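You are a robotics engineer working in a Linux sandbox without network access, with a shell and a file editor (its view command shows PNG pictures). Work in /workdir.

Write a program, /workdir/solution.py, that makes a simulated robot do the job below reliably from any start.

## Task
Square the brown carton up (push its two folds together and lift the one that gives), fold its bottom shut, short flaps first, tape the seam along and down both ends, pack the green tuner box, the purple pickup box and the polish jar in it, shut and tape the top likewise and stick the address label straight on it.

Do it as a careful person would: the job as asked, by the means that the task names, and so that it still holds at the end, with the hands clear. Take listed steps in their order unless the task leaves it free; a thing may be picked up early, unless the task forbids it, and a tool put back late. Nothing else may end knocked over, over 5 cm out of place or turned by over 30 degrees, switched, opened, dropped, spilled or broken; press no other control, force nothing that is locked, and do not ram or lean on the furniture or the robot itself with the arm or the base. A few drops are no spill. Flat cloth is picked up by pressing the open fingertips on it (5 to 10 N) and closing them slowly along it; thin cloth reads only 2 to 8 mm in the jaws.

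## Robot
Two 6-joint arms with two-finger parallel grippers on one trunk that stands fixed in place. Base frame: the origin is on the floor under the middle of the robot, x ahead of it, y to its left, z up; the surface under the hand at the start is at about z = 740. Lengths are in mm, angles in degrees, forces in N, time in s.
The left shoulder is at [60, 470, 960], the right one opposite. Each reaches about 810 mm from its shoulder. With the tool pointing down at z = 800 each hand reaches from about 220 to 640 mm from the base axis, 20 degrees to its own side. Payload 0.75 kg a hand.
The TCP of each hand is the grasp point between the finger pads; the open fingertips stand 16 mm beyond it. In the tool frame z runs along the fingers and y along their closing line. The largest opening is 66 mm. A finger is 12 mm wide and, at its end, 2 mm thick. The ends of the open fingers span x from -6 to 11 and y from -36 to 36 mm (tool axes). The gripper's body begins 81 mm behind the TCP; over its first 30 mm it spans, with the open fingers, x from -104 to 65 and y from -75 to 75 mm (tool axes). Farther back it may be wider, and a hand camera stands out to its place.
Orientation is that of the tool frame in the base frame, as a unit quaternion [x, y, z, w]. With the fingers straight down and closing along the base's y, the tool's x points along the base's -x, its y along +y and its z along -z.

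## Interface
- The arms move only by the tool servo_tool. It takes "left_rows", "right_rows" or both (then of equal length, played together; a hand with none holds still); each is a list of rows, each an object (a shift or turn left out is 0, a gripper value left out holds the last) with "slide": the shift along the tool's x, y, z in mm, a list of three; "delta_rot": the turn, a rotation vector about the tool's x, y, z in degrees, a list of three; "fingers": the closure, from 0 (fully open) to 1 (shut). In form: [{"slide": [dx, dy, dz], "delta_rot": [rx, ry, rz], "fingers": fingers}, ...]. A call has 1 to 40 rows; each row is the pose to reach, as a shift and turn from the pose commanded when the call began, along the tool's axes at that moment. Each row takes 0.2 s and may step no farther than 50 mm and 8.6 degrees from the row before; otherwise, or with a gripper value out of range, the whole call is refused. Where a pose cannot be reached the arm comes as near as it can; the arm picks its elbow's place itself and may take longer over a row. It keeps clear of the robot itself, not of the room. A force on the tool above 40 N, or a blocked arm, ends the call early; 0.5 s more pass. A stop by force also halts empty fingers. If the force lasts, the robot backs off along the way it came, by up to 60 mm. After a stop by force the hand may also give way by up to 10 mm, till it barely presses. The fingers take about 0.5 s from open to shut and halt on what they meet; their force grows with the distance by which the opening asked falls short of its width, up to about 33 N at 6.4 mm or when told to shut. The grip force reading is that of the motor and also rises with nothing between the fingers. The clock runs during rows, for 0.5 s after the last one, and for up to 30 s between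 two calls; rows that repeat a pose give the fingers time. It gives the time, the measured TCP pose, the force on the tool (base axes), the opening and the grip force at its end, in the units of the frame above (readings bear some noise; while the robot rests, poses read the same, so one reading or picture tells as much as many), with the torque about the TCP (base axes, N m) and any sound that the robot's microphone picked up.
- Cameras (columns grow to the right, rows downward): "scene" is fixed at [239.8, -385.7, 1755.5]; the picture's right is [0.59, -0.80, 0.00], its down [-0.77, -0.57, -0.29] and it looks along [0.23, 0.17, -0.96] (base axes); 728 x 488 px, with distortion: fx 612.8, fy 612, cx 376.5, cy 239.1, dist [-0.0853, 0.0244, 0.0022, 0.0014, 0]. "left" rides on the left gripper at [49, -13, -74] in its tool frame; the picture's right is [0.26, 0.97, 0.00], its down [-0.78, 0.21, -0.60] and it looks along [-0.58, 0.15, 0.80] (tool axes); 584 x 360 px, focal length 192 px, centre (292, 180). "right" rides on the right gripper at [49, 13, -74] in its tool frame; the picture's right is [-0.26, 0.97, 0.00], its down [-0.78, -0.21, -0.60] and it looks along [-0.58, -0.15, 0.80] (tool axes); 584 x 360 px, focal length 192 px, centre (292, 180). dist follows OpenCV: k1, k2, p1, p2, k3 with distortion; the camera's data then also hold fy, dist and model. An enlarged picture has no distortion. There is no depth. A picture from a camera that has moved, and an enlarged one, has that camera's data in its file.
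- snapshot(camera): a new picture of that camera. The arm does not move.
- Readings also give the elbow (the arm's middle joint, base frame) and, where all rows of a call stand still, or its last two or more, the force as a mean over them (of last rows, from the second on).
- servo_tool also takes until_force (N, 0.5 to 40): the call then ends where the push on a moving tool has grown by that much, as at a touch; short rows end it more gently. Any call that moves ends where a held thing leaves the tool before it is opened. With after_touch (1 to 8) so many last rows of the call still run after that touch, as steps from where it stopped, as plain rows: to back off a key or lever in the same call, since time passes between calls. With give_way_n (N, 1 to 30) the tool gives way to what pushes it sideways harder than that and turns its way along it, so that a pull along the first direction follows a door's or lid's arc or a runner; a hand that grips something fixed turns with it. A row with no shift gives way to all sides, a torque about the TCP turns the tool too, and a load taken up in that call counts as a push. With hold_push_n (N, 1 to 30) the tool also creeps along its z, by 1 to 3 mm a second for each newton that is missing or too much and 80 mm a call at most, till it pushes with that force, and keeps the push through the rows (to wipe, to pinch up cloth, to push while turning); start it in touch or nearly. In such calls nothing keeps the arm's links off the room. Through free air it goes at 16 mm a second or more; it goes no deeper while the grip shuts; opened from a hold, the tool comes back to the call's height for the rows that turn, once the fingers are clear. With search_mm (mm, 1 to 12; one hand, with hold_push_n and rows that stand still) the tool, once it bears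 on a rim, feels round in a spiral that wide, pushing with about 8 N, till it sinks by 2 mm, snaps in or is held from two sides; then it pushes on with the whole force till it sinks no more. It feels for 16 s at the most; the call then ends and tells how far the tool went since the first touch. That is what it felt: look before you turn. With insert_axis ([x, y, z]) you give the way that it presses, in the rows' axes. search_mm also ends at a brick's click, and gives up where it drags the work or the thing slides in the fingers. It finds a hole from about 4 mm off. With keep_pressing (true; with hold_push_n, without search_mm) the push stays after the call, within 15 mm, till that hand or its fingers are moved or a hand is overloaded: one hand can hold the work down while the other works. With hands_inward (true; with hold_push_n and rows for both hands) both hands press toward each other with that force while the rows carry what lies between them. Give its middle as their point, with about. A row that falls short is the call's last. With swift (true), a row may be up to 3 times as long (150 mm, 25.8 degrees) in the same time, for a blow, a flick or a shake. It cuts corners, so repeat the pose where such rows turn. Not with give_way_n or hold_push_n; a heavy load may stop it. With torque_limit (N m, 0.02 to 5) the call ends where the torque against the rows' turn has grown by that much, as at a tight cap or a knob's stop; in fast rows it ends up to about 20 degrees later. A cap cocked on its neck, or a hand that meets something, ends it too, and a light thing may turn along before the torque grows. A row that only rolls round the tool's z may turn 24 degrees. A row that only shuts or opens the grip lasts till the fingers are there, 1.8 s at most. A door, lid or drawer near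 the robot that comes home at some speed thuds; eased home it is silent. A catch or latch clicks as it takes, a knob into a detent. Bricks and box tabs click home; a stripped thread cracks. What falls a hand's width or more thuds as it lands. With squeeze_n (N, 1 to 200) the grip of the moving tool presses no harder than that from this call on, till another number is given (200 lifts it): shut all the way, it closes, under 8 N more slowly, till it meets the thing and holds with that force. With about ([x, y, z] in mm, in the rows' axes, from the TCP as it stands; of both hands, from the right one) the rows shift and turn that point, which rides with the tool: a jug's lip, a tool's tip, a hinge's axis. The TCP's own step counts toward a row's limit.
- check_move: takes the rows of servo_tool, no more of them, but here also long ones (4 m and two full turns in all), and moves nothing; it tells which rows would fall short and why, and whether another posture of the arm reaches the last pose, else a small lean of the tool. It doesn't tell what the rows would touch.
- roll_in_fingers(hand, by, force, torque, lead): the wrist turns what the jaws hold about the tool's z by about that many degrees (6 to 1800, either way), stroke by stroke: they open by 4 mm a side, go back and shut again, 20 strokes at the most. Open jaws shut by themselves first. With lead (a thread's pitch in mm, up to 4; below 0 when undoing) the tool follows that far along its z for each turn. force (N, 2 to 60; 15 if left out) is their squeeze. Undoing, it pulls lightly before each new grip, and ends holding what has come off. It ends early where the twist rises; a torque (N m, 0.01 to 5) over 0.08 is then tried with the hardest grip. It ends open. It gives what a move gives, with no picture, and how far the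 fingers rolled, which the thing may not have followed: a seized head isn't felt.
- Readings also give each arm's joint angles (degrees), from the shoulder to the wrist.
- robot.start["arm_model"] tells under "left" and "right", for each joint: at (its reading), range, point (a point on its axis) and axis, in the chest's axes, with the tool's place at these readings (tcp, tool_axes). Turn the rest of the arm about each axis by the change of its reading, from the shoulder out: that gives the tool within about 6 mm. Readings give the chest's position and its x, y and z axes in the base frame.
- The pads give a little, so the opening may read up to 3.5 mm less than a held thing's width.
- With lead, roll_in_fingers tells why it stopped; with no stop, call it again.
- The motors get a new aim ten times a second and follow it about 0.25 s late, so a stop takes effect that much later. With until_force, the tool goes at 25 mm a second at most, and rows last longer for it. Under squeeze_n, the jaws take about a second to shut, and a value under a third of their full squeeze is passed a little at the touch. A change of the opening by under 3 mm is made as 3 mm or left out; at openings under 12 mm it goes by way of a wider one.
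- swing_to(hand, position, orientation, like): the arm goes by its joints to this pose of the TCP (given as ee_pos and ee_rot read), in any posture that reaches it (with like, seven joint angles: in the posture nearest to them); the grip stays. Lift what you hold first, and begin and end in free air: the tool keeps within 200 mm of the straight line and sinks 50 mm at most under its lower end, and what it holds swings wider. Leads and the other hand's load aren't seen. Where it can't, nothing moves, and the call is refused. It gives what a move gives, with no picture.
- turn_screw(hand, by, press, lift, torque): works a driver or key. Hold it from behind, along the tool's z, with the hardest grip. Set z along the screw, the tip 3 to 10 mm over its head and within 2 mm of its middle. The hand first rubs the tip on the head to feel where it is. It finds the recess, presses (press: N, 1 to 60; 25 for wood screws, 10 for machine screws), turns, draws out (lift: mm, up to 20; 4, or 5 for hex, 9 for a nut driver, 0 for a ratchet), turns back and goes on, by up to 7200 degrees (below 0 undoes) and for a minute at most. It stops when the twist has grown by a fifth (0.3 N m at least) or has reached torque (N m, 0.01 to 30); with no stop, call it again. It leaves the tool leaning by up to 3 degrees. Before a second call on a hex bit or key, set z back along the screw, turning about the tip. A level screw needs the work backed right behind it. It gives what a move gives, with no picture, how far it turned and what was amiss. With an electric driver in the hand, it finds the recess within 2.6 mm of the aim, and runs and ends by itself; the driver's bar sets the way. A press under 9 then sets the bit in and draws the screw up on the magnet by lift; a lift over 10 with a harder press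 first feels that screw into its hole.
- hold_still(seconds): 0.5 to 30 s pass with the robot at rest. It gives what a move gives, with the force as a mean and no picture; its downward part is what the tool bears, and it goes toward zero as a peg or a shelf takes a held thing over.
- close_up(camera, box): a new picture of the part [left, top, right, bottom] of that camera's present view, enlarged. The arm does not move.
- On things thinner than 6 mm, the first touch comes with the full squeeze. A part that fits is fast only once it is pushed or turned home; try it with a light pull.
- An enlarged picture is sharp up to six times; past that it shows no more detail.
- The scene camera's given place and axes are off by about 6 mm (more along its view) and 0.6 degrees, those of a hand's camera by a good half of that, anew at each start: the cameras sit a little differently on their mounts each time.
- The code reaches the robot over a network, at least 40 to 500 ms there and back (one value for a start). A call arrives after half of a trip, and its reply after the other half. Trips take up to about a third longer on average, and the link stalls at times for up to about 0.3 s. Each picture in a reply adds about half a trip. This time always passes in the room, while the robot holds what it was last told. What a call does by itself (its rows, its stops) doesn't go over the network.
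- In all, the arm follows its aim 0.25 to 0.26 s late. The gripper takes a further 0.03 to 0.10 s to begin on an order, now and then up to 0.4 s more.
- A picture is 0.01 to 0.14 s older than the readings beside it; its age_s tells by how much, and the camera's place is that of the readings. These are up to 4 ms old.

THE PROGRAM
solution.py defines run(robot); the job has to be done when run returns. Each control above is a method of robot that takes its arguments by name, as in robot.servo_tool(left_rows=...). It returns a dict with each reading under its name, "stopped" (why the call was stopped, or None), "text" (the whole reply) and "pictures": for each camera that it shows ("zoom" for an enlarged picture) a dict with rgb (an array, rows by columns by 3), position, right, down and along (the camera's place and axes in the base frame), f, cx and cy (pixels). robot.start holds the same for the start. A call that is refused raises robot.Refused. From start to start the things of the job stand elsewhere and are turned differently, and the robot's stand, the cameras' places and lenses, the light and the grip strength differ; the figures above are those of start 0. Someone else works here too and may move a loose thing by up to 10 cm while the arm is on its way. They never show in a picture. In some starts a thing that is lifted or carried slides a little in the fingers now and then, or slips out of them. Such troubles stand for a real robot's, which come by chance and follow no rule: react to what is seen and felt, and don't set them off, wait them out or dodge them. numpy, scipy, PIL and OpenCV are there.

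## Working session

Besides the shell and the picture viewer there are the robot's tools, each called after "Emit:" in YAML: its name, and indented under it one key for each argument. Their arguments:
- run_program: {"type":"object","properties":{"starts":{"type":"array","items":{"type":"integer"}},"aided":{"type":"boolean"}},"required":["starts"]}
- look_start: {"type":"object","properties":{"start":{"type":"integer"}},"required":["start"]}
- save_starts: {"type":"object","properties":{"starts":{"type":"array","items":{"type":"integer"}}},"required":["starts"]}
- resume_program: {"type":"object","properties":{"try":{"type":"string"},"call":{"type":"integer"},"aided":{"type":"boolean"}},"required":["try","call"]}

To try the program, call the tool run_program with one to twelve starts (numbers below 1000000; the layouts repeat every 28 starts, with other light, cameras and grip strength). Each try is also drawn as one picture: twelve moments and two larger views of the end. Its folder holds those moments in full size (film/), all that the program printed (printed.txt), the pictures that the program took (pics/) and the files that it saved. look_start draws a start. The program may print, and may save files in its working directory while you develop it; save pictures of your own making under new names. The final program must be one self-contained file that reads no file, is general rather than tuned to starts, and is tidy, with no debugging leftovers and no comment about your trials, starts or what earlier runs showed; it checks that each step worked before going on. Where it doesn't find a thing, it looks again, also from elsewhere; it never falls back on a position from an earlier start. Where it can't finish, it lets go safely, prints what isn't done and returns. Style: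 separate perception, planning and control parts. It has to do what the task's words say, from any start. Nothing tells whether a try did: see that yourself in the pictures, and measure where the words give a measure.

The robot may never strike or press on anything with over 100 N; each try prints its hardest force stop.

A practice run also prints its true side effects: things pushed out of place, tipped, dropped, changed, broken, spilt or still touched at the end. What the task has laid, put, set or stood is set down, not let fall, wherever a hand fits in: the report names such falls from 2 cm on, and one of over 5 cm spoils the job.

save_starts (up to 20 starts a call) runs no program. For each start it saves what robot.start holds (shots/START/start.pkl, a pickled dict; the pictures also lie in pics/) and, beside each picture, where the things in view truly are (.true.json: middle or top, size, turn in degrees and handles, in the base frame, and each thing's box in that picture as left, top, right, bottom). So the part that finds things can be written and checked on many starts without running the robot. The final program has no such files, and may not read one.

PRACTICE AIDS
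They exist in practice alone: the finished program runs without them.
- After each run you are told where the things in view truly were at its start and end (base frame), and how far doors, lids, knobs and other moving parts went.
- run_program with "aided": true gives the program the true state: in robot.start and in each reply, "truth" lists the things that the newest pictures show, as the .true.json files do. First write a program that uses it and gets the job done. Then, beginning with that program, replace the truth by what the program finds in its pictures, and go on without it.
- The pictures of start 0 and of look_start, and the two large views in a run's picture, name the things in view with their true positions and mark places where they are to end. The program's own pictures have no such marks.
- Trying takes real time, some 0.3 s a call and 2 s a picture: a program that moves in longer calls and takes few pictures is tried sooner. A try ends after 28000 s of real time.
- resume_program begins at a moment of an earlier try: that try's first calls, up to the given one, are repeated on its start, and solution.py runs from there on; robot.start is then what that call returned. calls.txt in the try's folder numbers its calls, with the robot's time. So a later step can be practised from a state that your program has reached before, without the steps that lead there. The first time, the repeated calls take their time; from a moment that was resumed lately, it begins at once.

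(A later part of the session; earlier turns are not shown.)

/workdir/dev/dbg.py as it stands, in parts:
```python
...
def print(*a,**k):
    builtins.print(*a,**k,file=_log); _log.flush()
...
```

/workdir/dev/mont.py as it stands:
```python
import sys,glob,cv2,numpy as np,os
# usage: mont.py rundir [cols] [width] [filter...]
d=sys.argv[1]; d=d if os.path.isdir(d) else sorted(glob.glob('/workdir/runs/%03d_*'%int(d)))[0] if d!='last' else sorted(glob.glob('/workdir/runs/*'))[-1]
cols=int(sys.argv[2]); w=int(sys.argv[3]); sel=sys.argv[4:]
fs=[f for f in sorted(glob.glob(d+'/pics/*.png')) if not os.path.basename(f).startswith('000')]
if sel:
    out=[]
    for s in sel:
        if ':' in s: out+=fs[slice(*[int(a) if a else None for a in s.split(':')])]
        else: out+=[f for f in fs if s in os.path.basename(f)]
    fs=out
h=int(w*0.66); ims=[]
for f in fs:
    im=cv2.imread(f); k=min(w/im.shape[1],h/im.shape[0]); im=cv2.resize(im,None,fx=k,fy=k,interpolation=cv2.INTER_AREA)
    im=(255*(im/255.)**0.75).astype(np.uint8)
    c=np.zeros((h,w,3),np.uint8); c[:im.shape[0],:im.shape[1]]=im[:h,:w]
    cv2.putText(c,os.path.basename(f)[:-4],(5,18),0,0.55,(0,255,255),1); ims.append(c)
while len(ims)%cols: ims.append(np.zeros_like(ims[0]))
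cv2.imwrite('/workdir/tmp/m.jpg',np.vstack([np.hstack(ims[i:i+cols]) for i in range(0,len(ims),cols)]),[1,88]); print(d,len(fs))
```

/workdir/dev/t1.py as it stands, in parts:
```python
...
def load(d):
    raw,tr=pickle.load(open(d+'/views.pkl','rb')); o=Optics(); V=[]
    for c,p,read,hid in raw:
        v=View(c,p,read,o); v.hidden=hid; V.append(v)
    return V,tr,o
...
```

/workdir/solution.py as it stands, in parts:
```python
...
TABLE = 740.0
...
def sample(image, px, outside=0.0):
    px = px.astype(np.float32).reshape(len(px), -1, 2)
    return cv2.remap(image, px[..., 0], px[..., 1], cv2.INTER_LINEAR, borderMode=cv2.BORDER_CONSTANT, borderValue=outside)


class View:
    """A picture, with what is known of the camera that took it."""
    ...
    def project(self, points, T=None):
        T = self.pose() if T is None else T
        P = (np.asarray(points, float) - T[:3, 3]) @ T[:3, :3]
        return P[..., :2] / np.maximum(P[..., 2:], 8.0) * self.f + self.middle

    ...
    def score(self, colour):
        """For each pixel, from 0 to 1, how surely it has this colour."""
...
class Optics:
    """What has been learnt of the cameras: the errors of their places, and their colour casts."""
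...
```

```bash
cd /workdir; cat dev/dbg.py dev/dry_more.py mk.py dry.py lg.sh sim.sh dev/x.py dev/x2.py dev/lay.py
```

```text
import pickle, time, sys, builtins, base64, traceback
np.set_printoptions(precision=1, suppress=True, linewidth=200)
_log=open('log.txt','w')
def print(*a,**k):
    builtins.print(*a,**k,file=_log); _log.flush()
def I(v): return ','.join('%d'%round(x) for x in v)
RESUME=None; STAGES=[]; TRUTH={}; JOB=None; VERBOSE=False
_notes=open('notes.txt','w')
_states=open('states.pkl','wb')
class Proxy:
    def __init__(s,robot): s._r=robot; s.start=robot.start; s.n=0
    def __getattr__(s,k):
        f=getattr(s._r,k)
        def g(*a,**kw):
            r=f(*a,**kw); s.n+=1
            t=r.get('truth',[]); t=t if isinstance(t,list) else t.get('things',[])
            for x in t: TRUTH[x['name'].replace('brown carton ','').replace(' flap','')]=dict(x,n=s.n)
            if r.get('stopped'): print('   !%d %s'%(s.n,r['stopped'][:110]))
            for l in r['text'].split('\n'):
                if l.startswith('heard'): print('   ',s.n,l[:60])
                elif k in('servo_tool','swing_to') and l.strip() and not l.startswith(('left','right','t:','chest','stop')): _notes.write('%d %s\n'%(s.n,l)); _notes.flush()
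            return r
        return g
def truth(tag='',fresh=True,cam='scene'):
    n0=JOB.rig.robot.n-6
    if fresh: JOB.rig.robot.snapshot(camera=cam)
    T={k:t for k,t in TRUTH.items() if t['n']>n0}; g=lambda n: '%d'%T[n]['now'] if n in T else '-'; o=[]
    if 'brown carton' in T: t=T['brown carton']; o.append('C %s y%s t%s'%(I(t['centre']),t.get('yaw'),t.get('tilt')))
    o.append('wall '+(g('right wall') if 'right wall' in T else g('left wall')))
    for e in ('bottom','top'):
        v=[g('%s %s'%(k,e)) for k in ('left','right','front','back')]
        if any(x not in '-0' for x in v): o.append(e[0].upper()+'lrfb '+','.join(v))
    print('     ~',tag,'; '.join(o))
def show(tag='',*hands):
    rig=JOB.rig; r=rig.reply; s='[%s] #%d t=%.0f'%(tag,rig.robot.n,r['t'])
    for h in hands or HANDS:
        A=rig.arm[h]
        s+=' | %s %s lag %s F %s w %.0f'%(h[0].upper(),I(apply(A.at,(0,0,16))),I(A.lag),I(A.force),A.width)+(' q '+I(A.q) if margin(A.q)<15 or A.q[2]<45 else '')
    print(s)
def zoom(P,half,cam='scene'):
    v=JOB.sight.view(cam); u=v.project(np.asarray(P,float)); T=v.pose(); h=max(30,half*v.f[0]/max(30,(P-T[:3,3])@T[:3,2])); H,W=v.rgb.shape[:2]; h=min(h,H/2); w=h*W/H
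    x,y=np.clip(u[0],w,W-w),np.clip(u[1],h,H-h); JOB.rig.robot.close_up(camera=cam,box=[int(x-w),int(y-h),int(x+w),int(y+h)])
TRUE={'tape gun':'red tape gun','flat carton':'brown carton'}
def err(t):
    x=TRUTH.get(TRUE.get(t.name,t.name))
    if x is None or t.values is None: return '?'
    p=np.array(x['centre'][:2],float); y=x['yaw']+(90 if t.name in('flat carton','label feeder') else 0)
    if t.name=='tape gun': p=p+(rz(y)@vec(36,8,0))[:2]
    return I([*(t.values[:2]-p),0 if 'jar' in t.name else wrapped(t.values[2]-y,180)])
_locate=locate
def locate(views,thing,middle,reach):
    ok=_locate(views,thing,middle,reach)
    if not ok or VERBOSE: print('   locate #%d'%JOB.rig.robot.n,thing.name,ok,err(thing))
    return ok
def dump(name):
    j=JOB; d={k:v for k,v in j.__dict__.items() if k not in('rig','sight','things')}
    import io
    st=dict(name=name,n=j.rig.robot.n,arms={h:a.__dict__ for h,a in j.rig.arm.items()},optics=j.sight.optics.__dict__,things={k:(t.values,t.z) for k,t in j.things.items()},job=freeze(d),truth=TRUTH)
    pickle.dump(st,_states); _states.flush()
def freeze(x):
    if isinstance(x,dict): return {k:freeze(v) for k,v in x.items()}
    if isinstance(x,list): return [freeze(v) for v in x]
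    if type(x).__name__ in('Block','Carton'): return ('obj',type(x).__name__,x.__dict__)
    return x
def thaw(x):
    if isinstance(x,dict): return {k:thaw(v) for k,v in x.items()}
    if isinstance(x,list): return [thaw(v) for v in x]
    if isinstance(x,tuple) and len(x)==3 and isinstance(x[0],str) and x[0]=='obj':
        o=object.__new__(globals()[x[1]]); o.__dict__.update(x[2]); return o
    return x
def restore(robot,st):
    global JOB
    JOB=j=Job(Proxy(robot))
    if st:
        for h in HANDS: j.rig.arm[h].__dict__.update(st['arms'][h])
        j.sight.optics.__dict__.update(st['optics']); j.__dict__.update(thaw(st['job'])); TRUTH.update(st['truth']); j.rig.robot.n=st['n']
        for k,(v,z) in st['things'].items(): j.things[k].values,j.things[k].z=v,z
    return j
def run(robot):
    j=restore(robot,pickle.loads(base64.b64decode(RESUME)) if RESUME else None)
    for name in STAGES:
        t=time.process_time()
        try: (globals()[name](j) if name.startswith('x_') else getattr(j,name)())
        except Exception as e:
            print('FAILED',name,'#%d'%j.rig.robot.n,repr(e),' < '.join('%s:%d'%(f.name,f.lineno) for f in traceback.extract_tb(e.__traceback__)[::-1][:5])); truth('end'); show('end')
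            builtins.print('FAILED',name,repr(e))
            if type(robot).__name__=='Mock': raise
            return
        if name=='survey': print('  err',' '.join('%s %s'%(k[:5],err(t)) for k,t in j.things.items() if 'carton' not in k),'carton',true_carton(),'|',j.rig.arm['left'].offset,j.rig.arm['right'].offset)
        truth('%s done #%d t=%.0f cpu %.0f:'%(name,j.rig.robot.n+1,j.rig.reply['t'],time.process_time()-t)); dump(name)
_moves=open('moves.pkl','wb'); _drive=Rig.drive
def _d(self,joints,*a,**k):
    r=_drive(self,joints,*a,**k)
    for h in joints:
        A=self.arm[h]
        if not r['stopped']: pickle.dump(dict(h=h,want=A.want,drag=A.drag,q=A.q,read=A.read,cmd=A.order(A.want,A.drag,A.push),push=A.push,F=A.force,w=A.width,n=self.robot.n,step=joints[h][-1]-joints[h][-2] if len(joints[h])>1 else 0*A.want),_moves); _moves.flush()
    return r
Rig.drive=_d

def true_carton():
    t=TRUTH.get('brown carton'); c=JOB.carton
    if t is None or t['n']<JOB.rig.robot.n-4: return '?'
    p=np.array(t['centre'],float); yaw=t['yaw']+90
    w=TRUTH.get('right wall') or TRUTH.get('left wall'); a=w['now']
    if c.z!=Carton.LYING: p=p+rz(yaw)@vec(88.5*np.sin(np.radians(a)),-85*np.cos(np.radians(a)),0)*(1 if c.z==Carton.BOTTOM_UP else -1)
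    return I([*(c.values[:2]-p[:2]),wrapped(c.values[2]-yaw,180),c.values[3]-a])
_fit_carton=fit_carton; LAST=[]
def fit_carton(*a,**k):
    r=_fit_carton(*a,**k); LAST.append('%.2f'%r[1]); return r
_see=Job.see_carton
def see(self,*a,**k):
    LAST.clear()
    try: return _see(self,*a,**k)
    finally: print('   see #%d'%self.rig.robot.n,*LAST,I(self.carton.values),'err',true_carton())
Job.see_carton=see
g['fit_carton']=lambda v,c,*a:(g['Carton'](c.values,c.z),1)
def _touch(self,hand,way,distance,*a):
    self.move(hand,g['shifted'](self.goal(hand),g['unit'](way)*(distance*0.4))); return True
g['Rig'].touch=_touch
#!/usr/bin/env python3
"""mk.py stage,stage,... [extra files] [@try_start:stage] [-v] -> solution.py"""
import sys,glob,pickle,base64
files='base shape eye find geo plan job dbg'.split(); res=None; tail=''
for a in sys.argv[2:]:
    if a.startswith('@'): res=a[1:].split(':')
    elif a=='-v': tail+='VERBOSE=True\n'
    else: files.append(a)
src='\n\n'.join(open('/workdir/dev/'+a+'.py').read() for a in files)+'\nSTAGES=%r\n'%sys.argv[1].split(',')+tail
if res:
    t,s=res[0].split('_'); d='/workdir/runs/%03d_start%s'%(int(t),s); best=None
    with open(d+'/states.pkl','rb') as f:
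        try:
            while True:
                st=pickle.load(f)
                if st['name']==res[1]: best=st
        except EOFError: pass
    print('resume',d,'state n',best['n'],'first call',open(d+'/calls.txt').readline().strip())
    src+='RESUME=%r\n'%base64.b64encode(pickle.dumps(best))
open('/workdir/solution.py','w').write(src)
compile(src,'solution.py','exec')
#!/usr/bin/env python3
"""dry.py [layouts]: kinematic run with an obliging world"""
import os,sys,json,glob,time; os.chdir('/workdir/tmp')
g={'__name__':'sol'}; exec(open('/workdir/solution.py').read(),g)
np,pickle,base64=g['np'],g['pickle'],g['base64']
LAY=pickle.load(open('/workdir/tmp/layouts.pkl','rb'))
D=pickle.load(open('/workdir/shots/4/start.pkl','rb'))
class Mock:
    def __init__(s):
        s.t=0; s.pics=D['pictures']
        if g['RESUME']:
            st=pickle.loads(base64.b64decode(g['RESUME'])); s.sent={h:st['arms'][h]['sent'] for h in g['HANDS']}; s.q={h:st['arms'][h]['read'] for h in g['HANDS']}
        else:
            s.q={h:np.delete(np.array(D[h+'_joint angles']),2) for h in g['HANDS']}; s.sent={h:g['forward'](h,s.q[h]) for h in g['HANDS']}
        s.start=s.reply()
    def reply(s):
        r={'t':s.t,'stopped':None,'text':'','pictures':dict(s.pics,zoom=s.pics['scene'])}
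        for h in g['HANDS']: r.update({h+'_joint angles':np.insert(s.q[h],2,0),h+'_force':[0,0,0],h+'_torque':[0,0,0],h+'_grip_width':22.0,h+'_ee_pos':g['forward'](h,s.q[h])[:3,3]})
        return r
    def servo_tool(s,**k):
        s.t+=0.2*max(len(k.get(h+'_rows',[])) for h in g['HANDS'])+0.8; return s.reply()
    def snapshot(s,**k): return {k:v for k,v in s.reply().items() if k in('pictures','text','stopped')}
    close_up=snapshot
    def swing_to(s,**k): return s.reply()
    def hold_still(s,**k): return s.reply()
_drive=g['Rig'].drive
def drive(self,*a,**k):
    r=_drive(self,*a,**k)
    for h,A in self.arm.items(): A.read=A.want-A.offset; self.robot._r.q[h]=A.read
    return r
g['Rig'].drive=drive
_swing=g['Rig'].swing
def swing(self,h,q):
    self.robot._r.q[h]=q-self.arm[h].offset; r=_swing(self,h,q); self.arm[h].read=q-self.arm[h].offset; return r
g['Rig'].swing=swing
class Blind:
    def __getattr__(s,k): return lambda *a,**kw: None
def locate(views,thing,*a):
    if thing.values is None: thing.values=np.array(LAY[L][thing.name],float)
    return True
g.update(locate=locate,search=lambda v,t,*a:(np.array(LAY[L][t.name],float),1),zoom=lambda *a,**k:None)
g['Sight'].view=lambda s,*a,**k:Blind(); g['Sight'].calibrate=lambda *a:1; g['Job'].holds=lambda *a:True
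if os.path.exists('/workdir/dev/dry_more.py'): exec(open('/workdir/dev/dry_more.py').read())
bad=0
for L in (range(28) if sys.argv[1:]==['all'] else [int(a) for a in sys.argv[1:]] or [4]):
    m=Mock(); t=time.time(); g['_log'].seek(0); g['_log'].truncate()
    try: g['run'](m); print('dry ok',L,'t=%.0f cpu %.0f'%(m.t,time.time()-t),*[l.strip() for l in open('log.txt') if l.startswith('plan')])
    except Exception as e:
        import traceback; bad=1
        print(L,[l for l in open('log.txt') if l.startswith('FAILED')][-1:] if type(e).__name__=='Trouble' else ''.join(traceback.format_exc().splitlines(True)[-8:])[-600:],*[l.strip() for l in open('log.txt') if l.startswith('plan')])
sys.exit(bad)
#!/bin/bash
# lg.sh [run number] [width]: logs of the last run
n=${1:-$(ls /workdir/runs | tail -1 | cut -c1-3)}
for d in /workdir/runs/${n}_*; do echo "== $(basename $d)"; cut -c1-${2:-200} $d/log.txt; grep -v -E '^$|^FAILED' $d/printed.txt | tail -3 | cut -c1-200; done
#!/bin/bash
cd /workdir/tmp; python3 -c "
exec(open('/workdir/solution.py').read())
from builtins import print
np.set_printoptions(precision=0,suppress=True)
LAY=pickle.load(open('layouts.pkl','rb'))
$1"
def x_drag(j):
    x,y,t=j.carton.values[:3]
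    j.slide_flat(place(455,-150,5) if y>-190 else place(440,-240,0)); j.watch('right'); j.see_carton()
def x_short(j):
    j.fold_short('left',104); j.fold_short('right',104); j.watch(*HANDS); j.see_carton()
def x_probe(j):
    r=j.rig.robot._r
    print(r.start['left_ee_pos'],r.start['left_joint angles'])
    rows=[{'slide':[0,0,16*i]} for i in (1,2,3)]
    print(r.check_move(left_rows=rows)['text'][:900])
    print(r.servo_tool(left_rows=rows)['text'][:1200])
    r.snapshot(camera='scene'); r.snapshot(camera='left')
import json,numpy as np,glob
def T(s):
    o={}
    for f in sorted(glob.glob(f'/workdir/shots/{s}/pics/*.true.json')):
        for t in json.load(open(f))['things']: o.setdefault(t['name'],t)
    if 'brown carton' not in o:
        t=o['brown carton back wall']; ax=np.array(t['axis']); yaw=np.degrees(np.arctan2(-ax[1],-ax[0]))
        o['brown carton']={'centre':np.array(t['centre'])+170*np.array([ax[1],-ax[0],0]),'yaw':yaw-90}
    return o
if __name__=='__main__':
  for s in range(28):
    o=T(s); c=o['brown carton']; a=np.radians(c['yaw']+90); R=np.array([[np.cos(a),np.sin(a)],[-np.sin(a),np.cos(a)]])
    def rel(n):
        if n not in o: return '       -        '
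        p=R@(np.array(o[n]['centre'][:2])-c['centre'][:2]); return '%4d %4d %4d |'%(p[0],p[1],(o[n]['yaw']-c['yaw']-90+180)%360-180)
    print('%2d %4d %4d %4d ||'%(s,*c['centre'][:2],c['yaw']+90),*[rel(n) for n in('red tape gun','label feeder','green tuner box','purple pickup box','polish jar')])
```

```bash
cd /workdir; ls runs/054*/ runs/054*/pics; cat runs/054*/log.txt | cut -c1-900; python3 dev/mont.py last 2 700
```

```text
runs/054_start44/:
calls.txt
film
film.png
log.txt
moves.pkl
notes.txt
pics
printed.txt
solution.py
states.pkl

runs/054_start44/pics:
052_scene.json
052_scene.png
053_left.json
053_left.png
054_scene.json
054_scene.png
[-98.4, -2.1, 914.6] [109.4, 31.1, 0.0, 72.9, -2.2, 75.9, 20.9]
every row is in reach
t: 88.5
left_ee_pos: [-100.5, -5.6, 893.3]
left_ee_rot: [0.703, 0.711, -0.015, 0.027]
left_force: [-2.6, -1.9, 3.2]
left_torque: [0.31, -0.08, 0.05]
left_grip_width: 49.6
left_gripper_force: 24.1
left_joint angles: [109.5, 31.3, 0.0, 76.6, -2.2, 69.3, 20.7]
left_elbow: [-9.0, 275.2, 1184.9]
right_ee_pos: [306.5, -548.8, 1117.1]
right_ee_rot: [0.086, 0.987, -0.012, 0.135]
right_force: [-2.0, 0.6, -0.8]
right_torque: [-0.06, -0.05, -0.04]
right_grip_width: 65.9
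right_gripper_force: 0.1
right_joint angles: [-19.7, -28.1, 0.0, 107.2, 2.6, 85.6, -9.7]
right_elbow: [-24.1, -440.0, 1253.0]
left joints allow a turn about the tool's z of: [0.0, 0.0]
chest position: [0.0, -0.0, 960.0]
chest axes: [[1.0, 0.0, 0.0], [0.0, 1.0, 0.0], [0.0, 0.0, 1.0]]
     ~ x_probe done #1 t=87 cpu 0: wall -
/workdir/runs/054_start44 3
```

View /workdir/tmp/m.jpg

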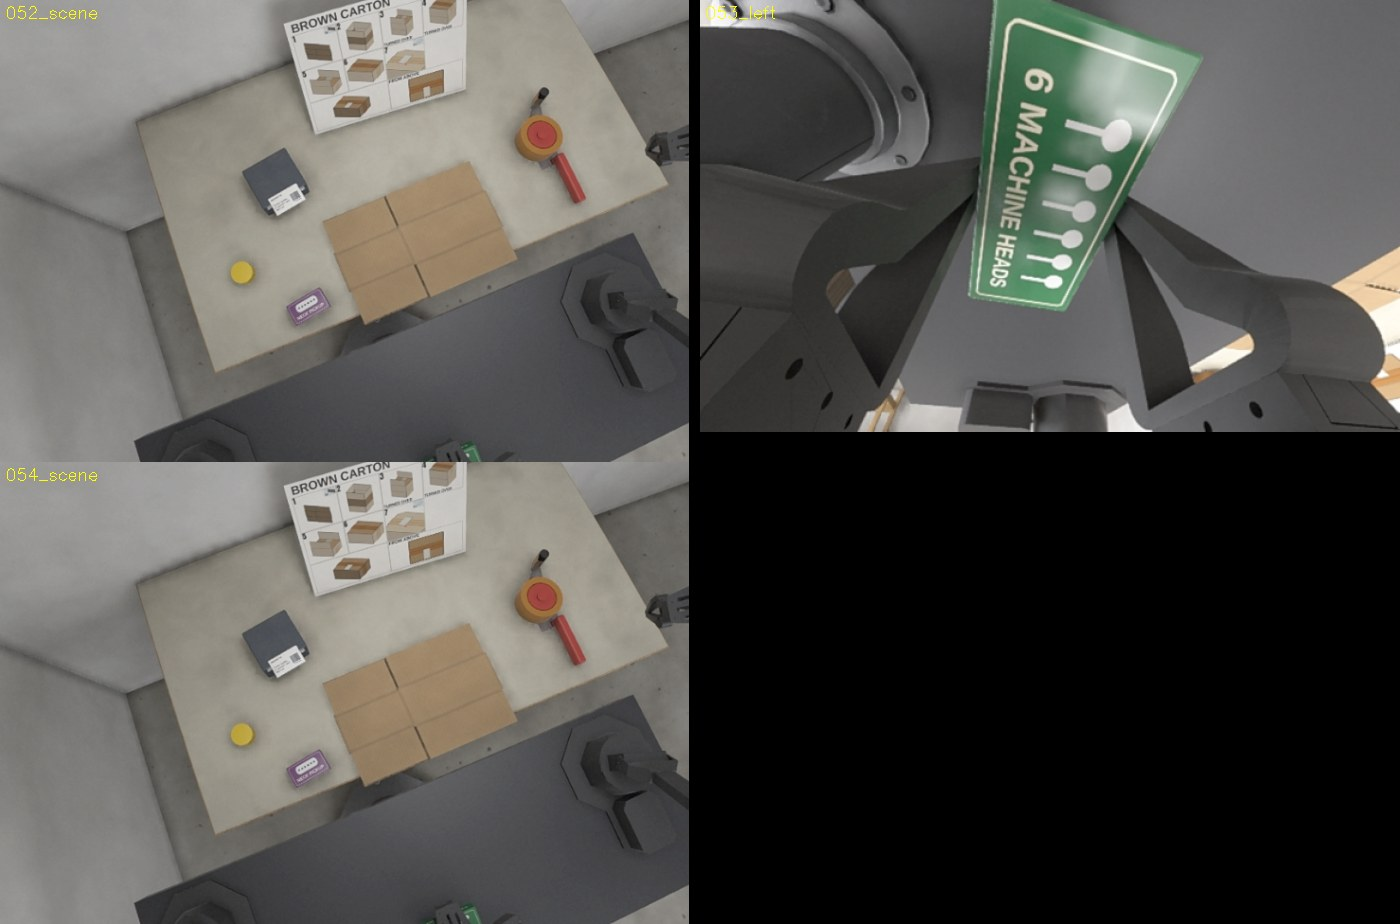

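```bash
cd /workdir; cat dev/plat.py; python3 - <<'E'
import json,numpy as np
d=json.load(open('/workdir/runs/054_start44/pics/053_left.json')); print({k:v for k,v in d.items() if k!='rgb'})
def lift(u,v,z):
    r=np.array(d['right'])*(u-d['cx'])/d['f']+np.array(d['down'])*(v-d['cy'])/d['f']+np.array(d['along']); p=np.array(d['position'])
    return (p+r*(z-p[2])/r[2]).round()
k=584/700
for u,v in ((228,100),(215,165),(200,40),(130,0),(130,390),(360,400),(20,60),(150,130)): print(u,v,lift(u*k,v*k,833))
E
```

```text
import pickle,cv2,numpy as np
exec(open('dev/bird.py').read().split('import subprocess')[0])
ims=[]
for s in (4,16,18,8):
    p=pickle.load(open('shots/%d/start.pkl'%s,'rb'))['pictures']['scene']; im=(255*(p['rgb'][...,::-1]/255.)**0.6).astype('u1').copy()
    for (x,z),c in {(200,833):(0,0,255),(180,833):(0,255,0),(200,790):(255,0,0),(180,790):(0,255,255)}.items():
        P=np.array([[x,y,z] for y in range(-600,600,25)],float); u,v=proj(p,P)
        for a,b in zip(u,v): cv2.circle(im,(int(a),int(b)),1,c,-1)
    ims.append(im)
cv2.imwrite('tmp/m.jpg',np.vstack([np.hstack(ims[:2]),np.hstack(ims[2:])]),[1,88])
{'position': [-115.9, 47.0, 962.4], 'right': [0.9641, 0.2655, 0.0003], 'down': [0.203, -0.7377, 0.6438], 'along': [0.1712, -0.6207, -0.7651], 'f': 191.8, 'cx': 292.0, 'cy': 180.0, 'age_s': 0.084}
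228 100 [-168.    1.  833.]
215 165 [-179.  -41.  833.]
200 40 [-179.   23.  833.]
130 0 [-205.   30.  833.]
130 390 [-395. -622.  833.]
360 400 [  79. -576.  833.]
20 60 [-261.   -7.  833.]
150 130 [-212.  -27.  833.]
```

```bash
cd /workdir; ls -la --time-style=full-iso runs | tail -8 | cut -c30-; cat dev/bird.py | head -30; ls shots | wc -l; ./sim.sh "
for L in range(28):
    D=pickle.load(open('/workdir/shots/%d/start.pkl'%L,'rb'))
    print(L,*[np.array(LAY[L][k]) for k in ('flat carton','tape gun','label feeder')],np.array(D['pictures']['scene']['position']))
"
```

```text
6 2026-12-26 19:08:41.277881875 +0000 051_start102
6 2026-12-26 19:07:27.669879185 +0000 051_start110
6 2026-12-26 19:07:16.297878769 +0000 051_start138
6 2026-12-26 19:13:19.037892027 +0000 052_start110
6 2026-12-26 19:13:38.429892736 +0000 052_start122
6 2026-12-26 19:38:31.625947311 +0000 053_start32
6 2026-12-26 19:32:54.289934981 +0000 053_start44
6 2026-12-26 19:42:58.997957083 +0000 054_start44
import pickle,json,cv2,numpy as np,sys
def proj(p,P):
    d=P-p['position']; z=d@p['along']; x=d@p['right']/z; y=d@p['down']/z
    k=p.get('dist')
    if k is not None:
        r2=x*x+y*y; s=1+k[0]*r2+k[1]*r2*r2
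        x,y=x*s+2*k[2]*x*y+k[3]*(r2+2*x*x),y*s+k[2]*(r2+2*y*y)+2*k[3]*x*y
        z=np.where(r2>1.2,-1,z)
    return np.where(z>0,p['cx']+p['f']*x,-9),np.where(z>0,p['cy']+p.get('fy',p['f'])*y,-9)
import subprocess
L=[[float(x) for x in l.split('||')[0].split()] for l in subprocess.getoutput('python3 dev/lay.py').split('\n')[:28]]
ims=[]
for s in range(28):
    d=pickle.load(open('shots/%d/start.pkl'%s,'rb')); T=json.load(open('shots/%d/pics/000_scene.true.json'%s))['things']
    c={'centre':L[s][1:3]}; a=np.radians(L[s][3])
    ex=np.array([np.cos(a),np.sin(a),0]); ey=np.array([-np.sin(a),np.cos(a),0]); o=np.array([*c['centre'][:2],740.])
    k=4.2; u,v=np.meshgrid(np.arange(320),np.arange(190))
    P=o+((330-v*k)[...,None])*ex+((620-u*k)[...,None])*ey
    p=d['pictures']['scene']; mx,my=proj(p,P)
    im=cv2.remap(p['rgb'][...,::-1].copy(),mx.astype('f4'),my.astype('f4'),1)
    im=np.clip(im*(150/np.percentile(im[im>0],70)),0,255).astype('u1')
    for y in (470,-470):
        q=np.array([60,y,740])-o; cv2.circle(im,(int((620-q@ey)/k),int((330-q@ex)/k)),4,(0,255,0),-1)
    for x in (-180,195): cv2.line(im,(0,int((330-x)/k)),(319,int((330-x)/k)),(255,255,0),1)
    cv2.putText(im,str(s),(2,14),0,0.5,(0,255,255),1); ims.append(im)
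cv2.imwrite('tmp/m.jpg',np.vstack([np.hstack(ims[i:i+4]) for i in range(0,28,4)]),[1,85])
28
0 [ 441. -182.   -5.] [ 473. -614.    7.] [623.  56. -27.] [ 240. -386. 1756.]
1 [ 399. -238.   -8.] [ 541. -605.   -5.] [625.  30.  19.] [ 242. -116. 1788.]
2 [ 445. -165.    0.] [ 500. -595.   10.] [576.  75.   0.] [ 106. -397. 2073.]
3 [ 454 -214    8] [ 545. -638.   15.] [583.  48.   5.] [  13. -871. 1153.]
4 [ 445. -115.    0.] [ 500. -545.   10.] [576. 125.   0.] [ -106. -1088.  1287.]
5 [491. -70.   5.] [ 568. -497.   13.] [661. 224. -21.] [ 264. -188. 1735.]
6 [ 481. -186.  -16.] [ 464. -619.    0.] [602.  68.   5.] [  94. -143. 2118.]
7 [ 453. -126.  -12.] [ 454. -560.    3.] [670. 118. -24.] [ 339. -106. 1779.]
8 [ 508 -140   -4] [ 545. -572.    8.] [668. 103.  -2.] [ 162. -122. 2131.]
9 [ 484. -125.  -10.] [ 494. -558.    4.] [576.  75.   0.] [ 255. -333. 1736.]
10 [ 427. -159.   18.] [ 575 -500   -6] [567 199  -6] [  122. -1208.  1267.]
11 [445. -15.   0.] [ 500. -445.   10.] [576. 225.   0.] [ 247.  171. 1778.]
12 [ 415. -204.   -7.] [ 438. -637.    6.] [510.  95.  33.] [ 336.  617. 1449.]
13 [494. -43.   5.] [ 571. -470.   13.] [592. 186. -26.] [-139.  509. 1226.]
14 [474. -68.   5.] [ 551. -495.   13.] [611. 190.   3.] [   85. -1160.  1190.]
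15 [ 414. -246.   -6.] [ 442. -679.    6.] [586.  45.  15.] [ 243.  -14. 1811.]
16 [357. -65.   0.] [ 412. -495.   10.] [616. 122.   9.] [  32.    4. 2138.]
17 [ 484. -185.   -1.] [ 534. -616.    9.] [637.  63.  -1.] [  20. -779. 1215.]
18 [ 384. -204.    1.] [ 443. -633.   11.] [451.   5. -11.] [-189.  519. 1247.]
19 [ 318. -164.   20.] [ 461. -573.   22.] [467.  68.  17.] [  72.    8. 1770.]
20 [ 476 -261   12] [ 584. -681.   17.] [593.   6.   7.] [  156. -1028.  1069.]
21 [ 484. -165.   20.] [ 627. -574.   22.] [641. 128.  15.] [ 164. -902. 1097.]
22 [ 500 -167  -25] [ 442. -597.   -5.] [710.  36. -15.] [ 169.   -1. 2103.]
23 [ 435. -151.    6.] [ 517. -577.   14.] [569. 108.   4.] [-146.  522. 1217.]
24 [ 363. -106.    4.] [ 436. -533.   12.] [604. 182.  -6.] [   13. -1202.  1185.]
25 [ 445 -115    0] [ 500. -545.   10.] [595. 135.   0.] [  58. -820. 1092.]
26 [ 505. -252.  -13.] [ 501. -685.    2.] [637.  11.   3.] [-121.  444. 1096.]
27 [479. -93.  16.] [ 605. -508.   20.] [531. 192. -13.] [ 274.  772. 1241.]
```

```bash
cd /workdir; cat > dev/t8.py <<'E'
import os,sys; os.chdir('/workdir/tmp')
exec(open('/workdir/solution.py').read())
from builtins import print
LAY=pickle.load(open('layouts.pkl','rb'))
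ims=[]
for L in range(28):
    D=pickle.load(open('/workdir/shots/%d/start.pkl'%L,'rb'))
    v=View('scene',D['pictures']['scene'],None,Optics())
    xs,ys=np.arange(860,160,-4.),np.arange(400,-800,-4.)
    G=np.dstack([*np.meshgrid(xs,ys,indexing='ij'),np.full((len(xs),len(ys)),TABLE)])
    px=v.project(G); im=sample(v.rgb,px)[...,::-1].copy(); w=sample(v.score('white'),px)
    im=np.clip(im*(140/np.percentile(im[im>0],70)),0,255).astype('u1'); im[w>0.5,0]=255
    for x in (200,400,500,600,700): im[int((860-x)/4),::6]=(0,0,255)
    cv2.putText(im,str(L),(2,14),0,0.5,(0,255,255),1); ims.append(im)
cv2.imwrite('m.jpg',np.vstack([np.hstack(ims[i:i+5]) for i in range(0,25,5)]+[np.hstack(ims[25:]+[0*im]*2)]),[1,85])
E
python3 dev/t8.py
```

```text
(no output)
```

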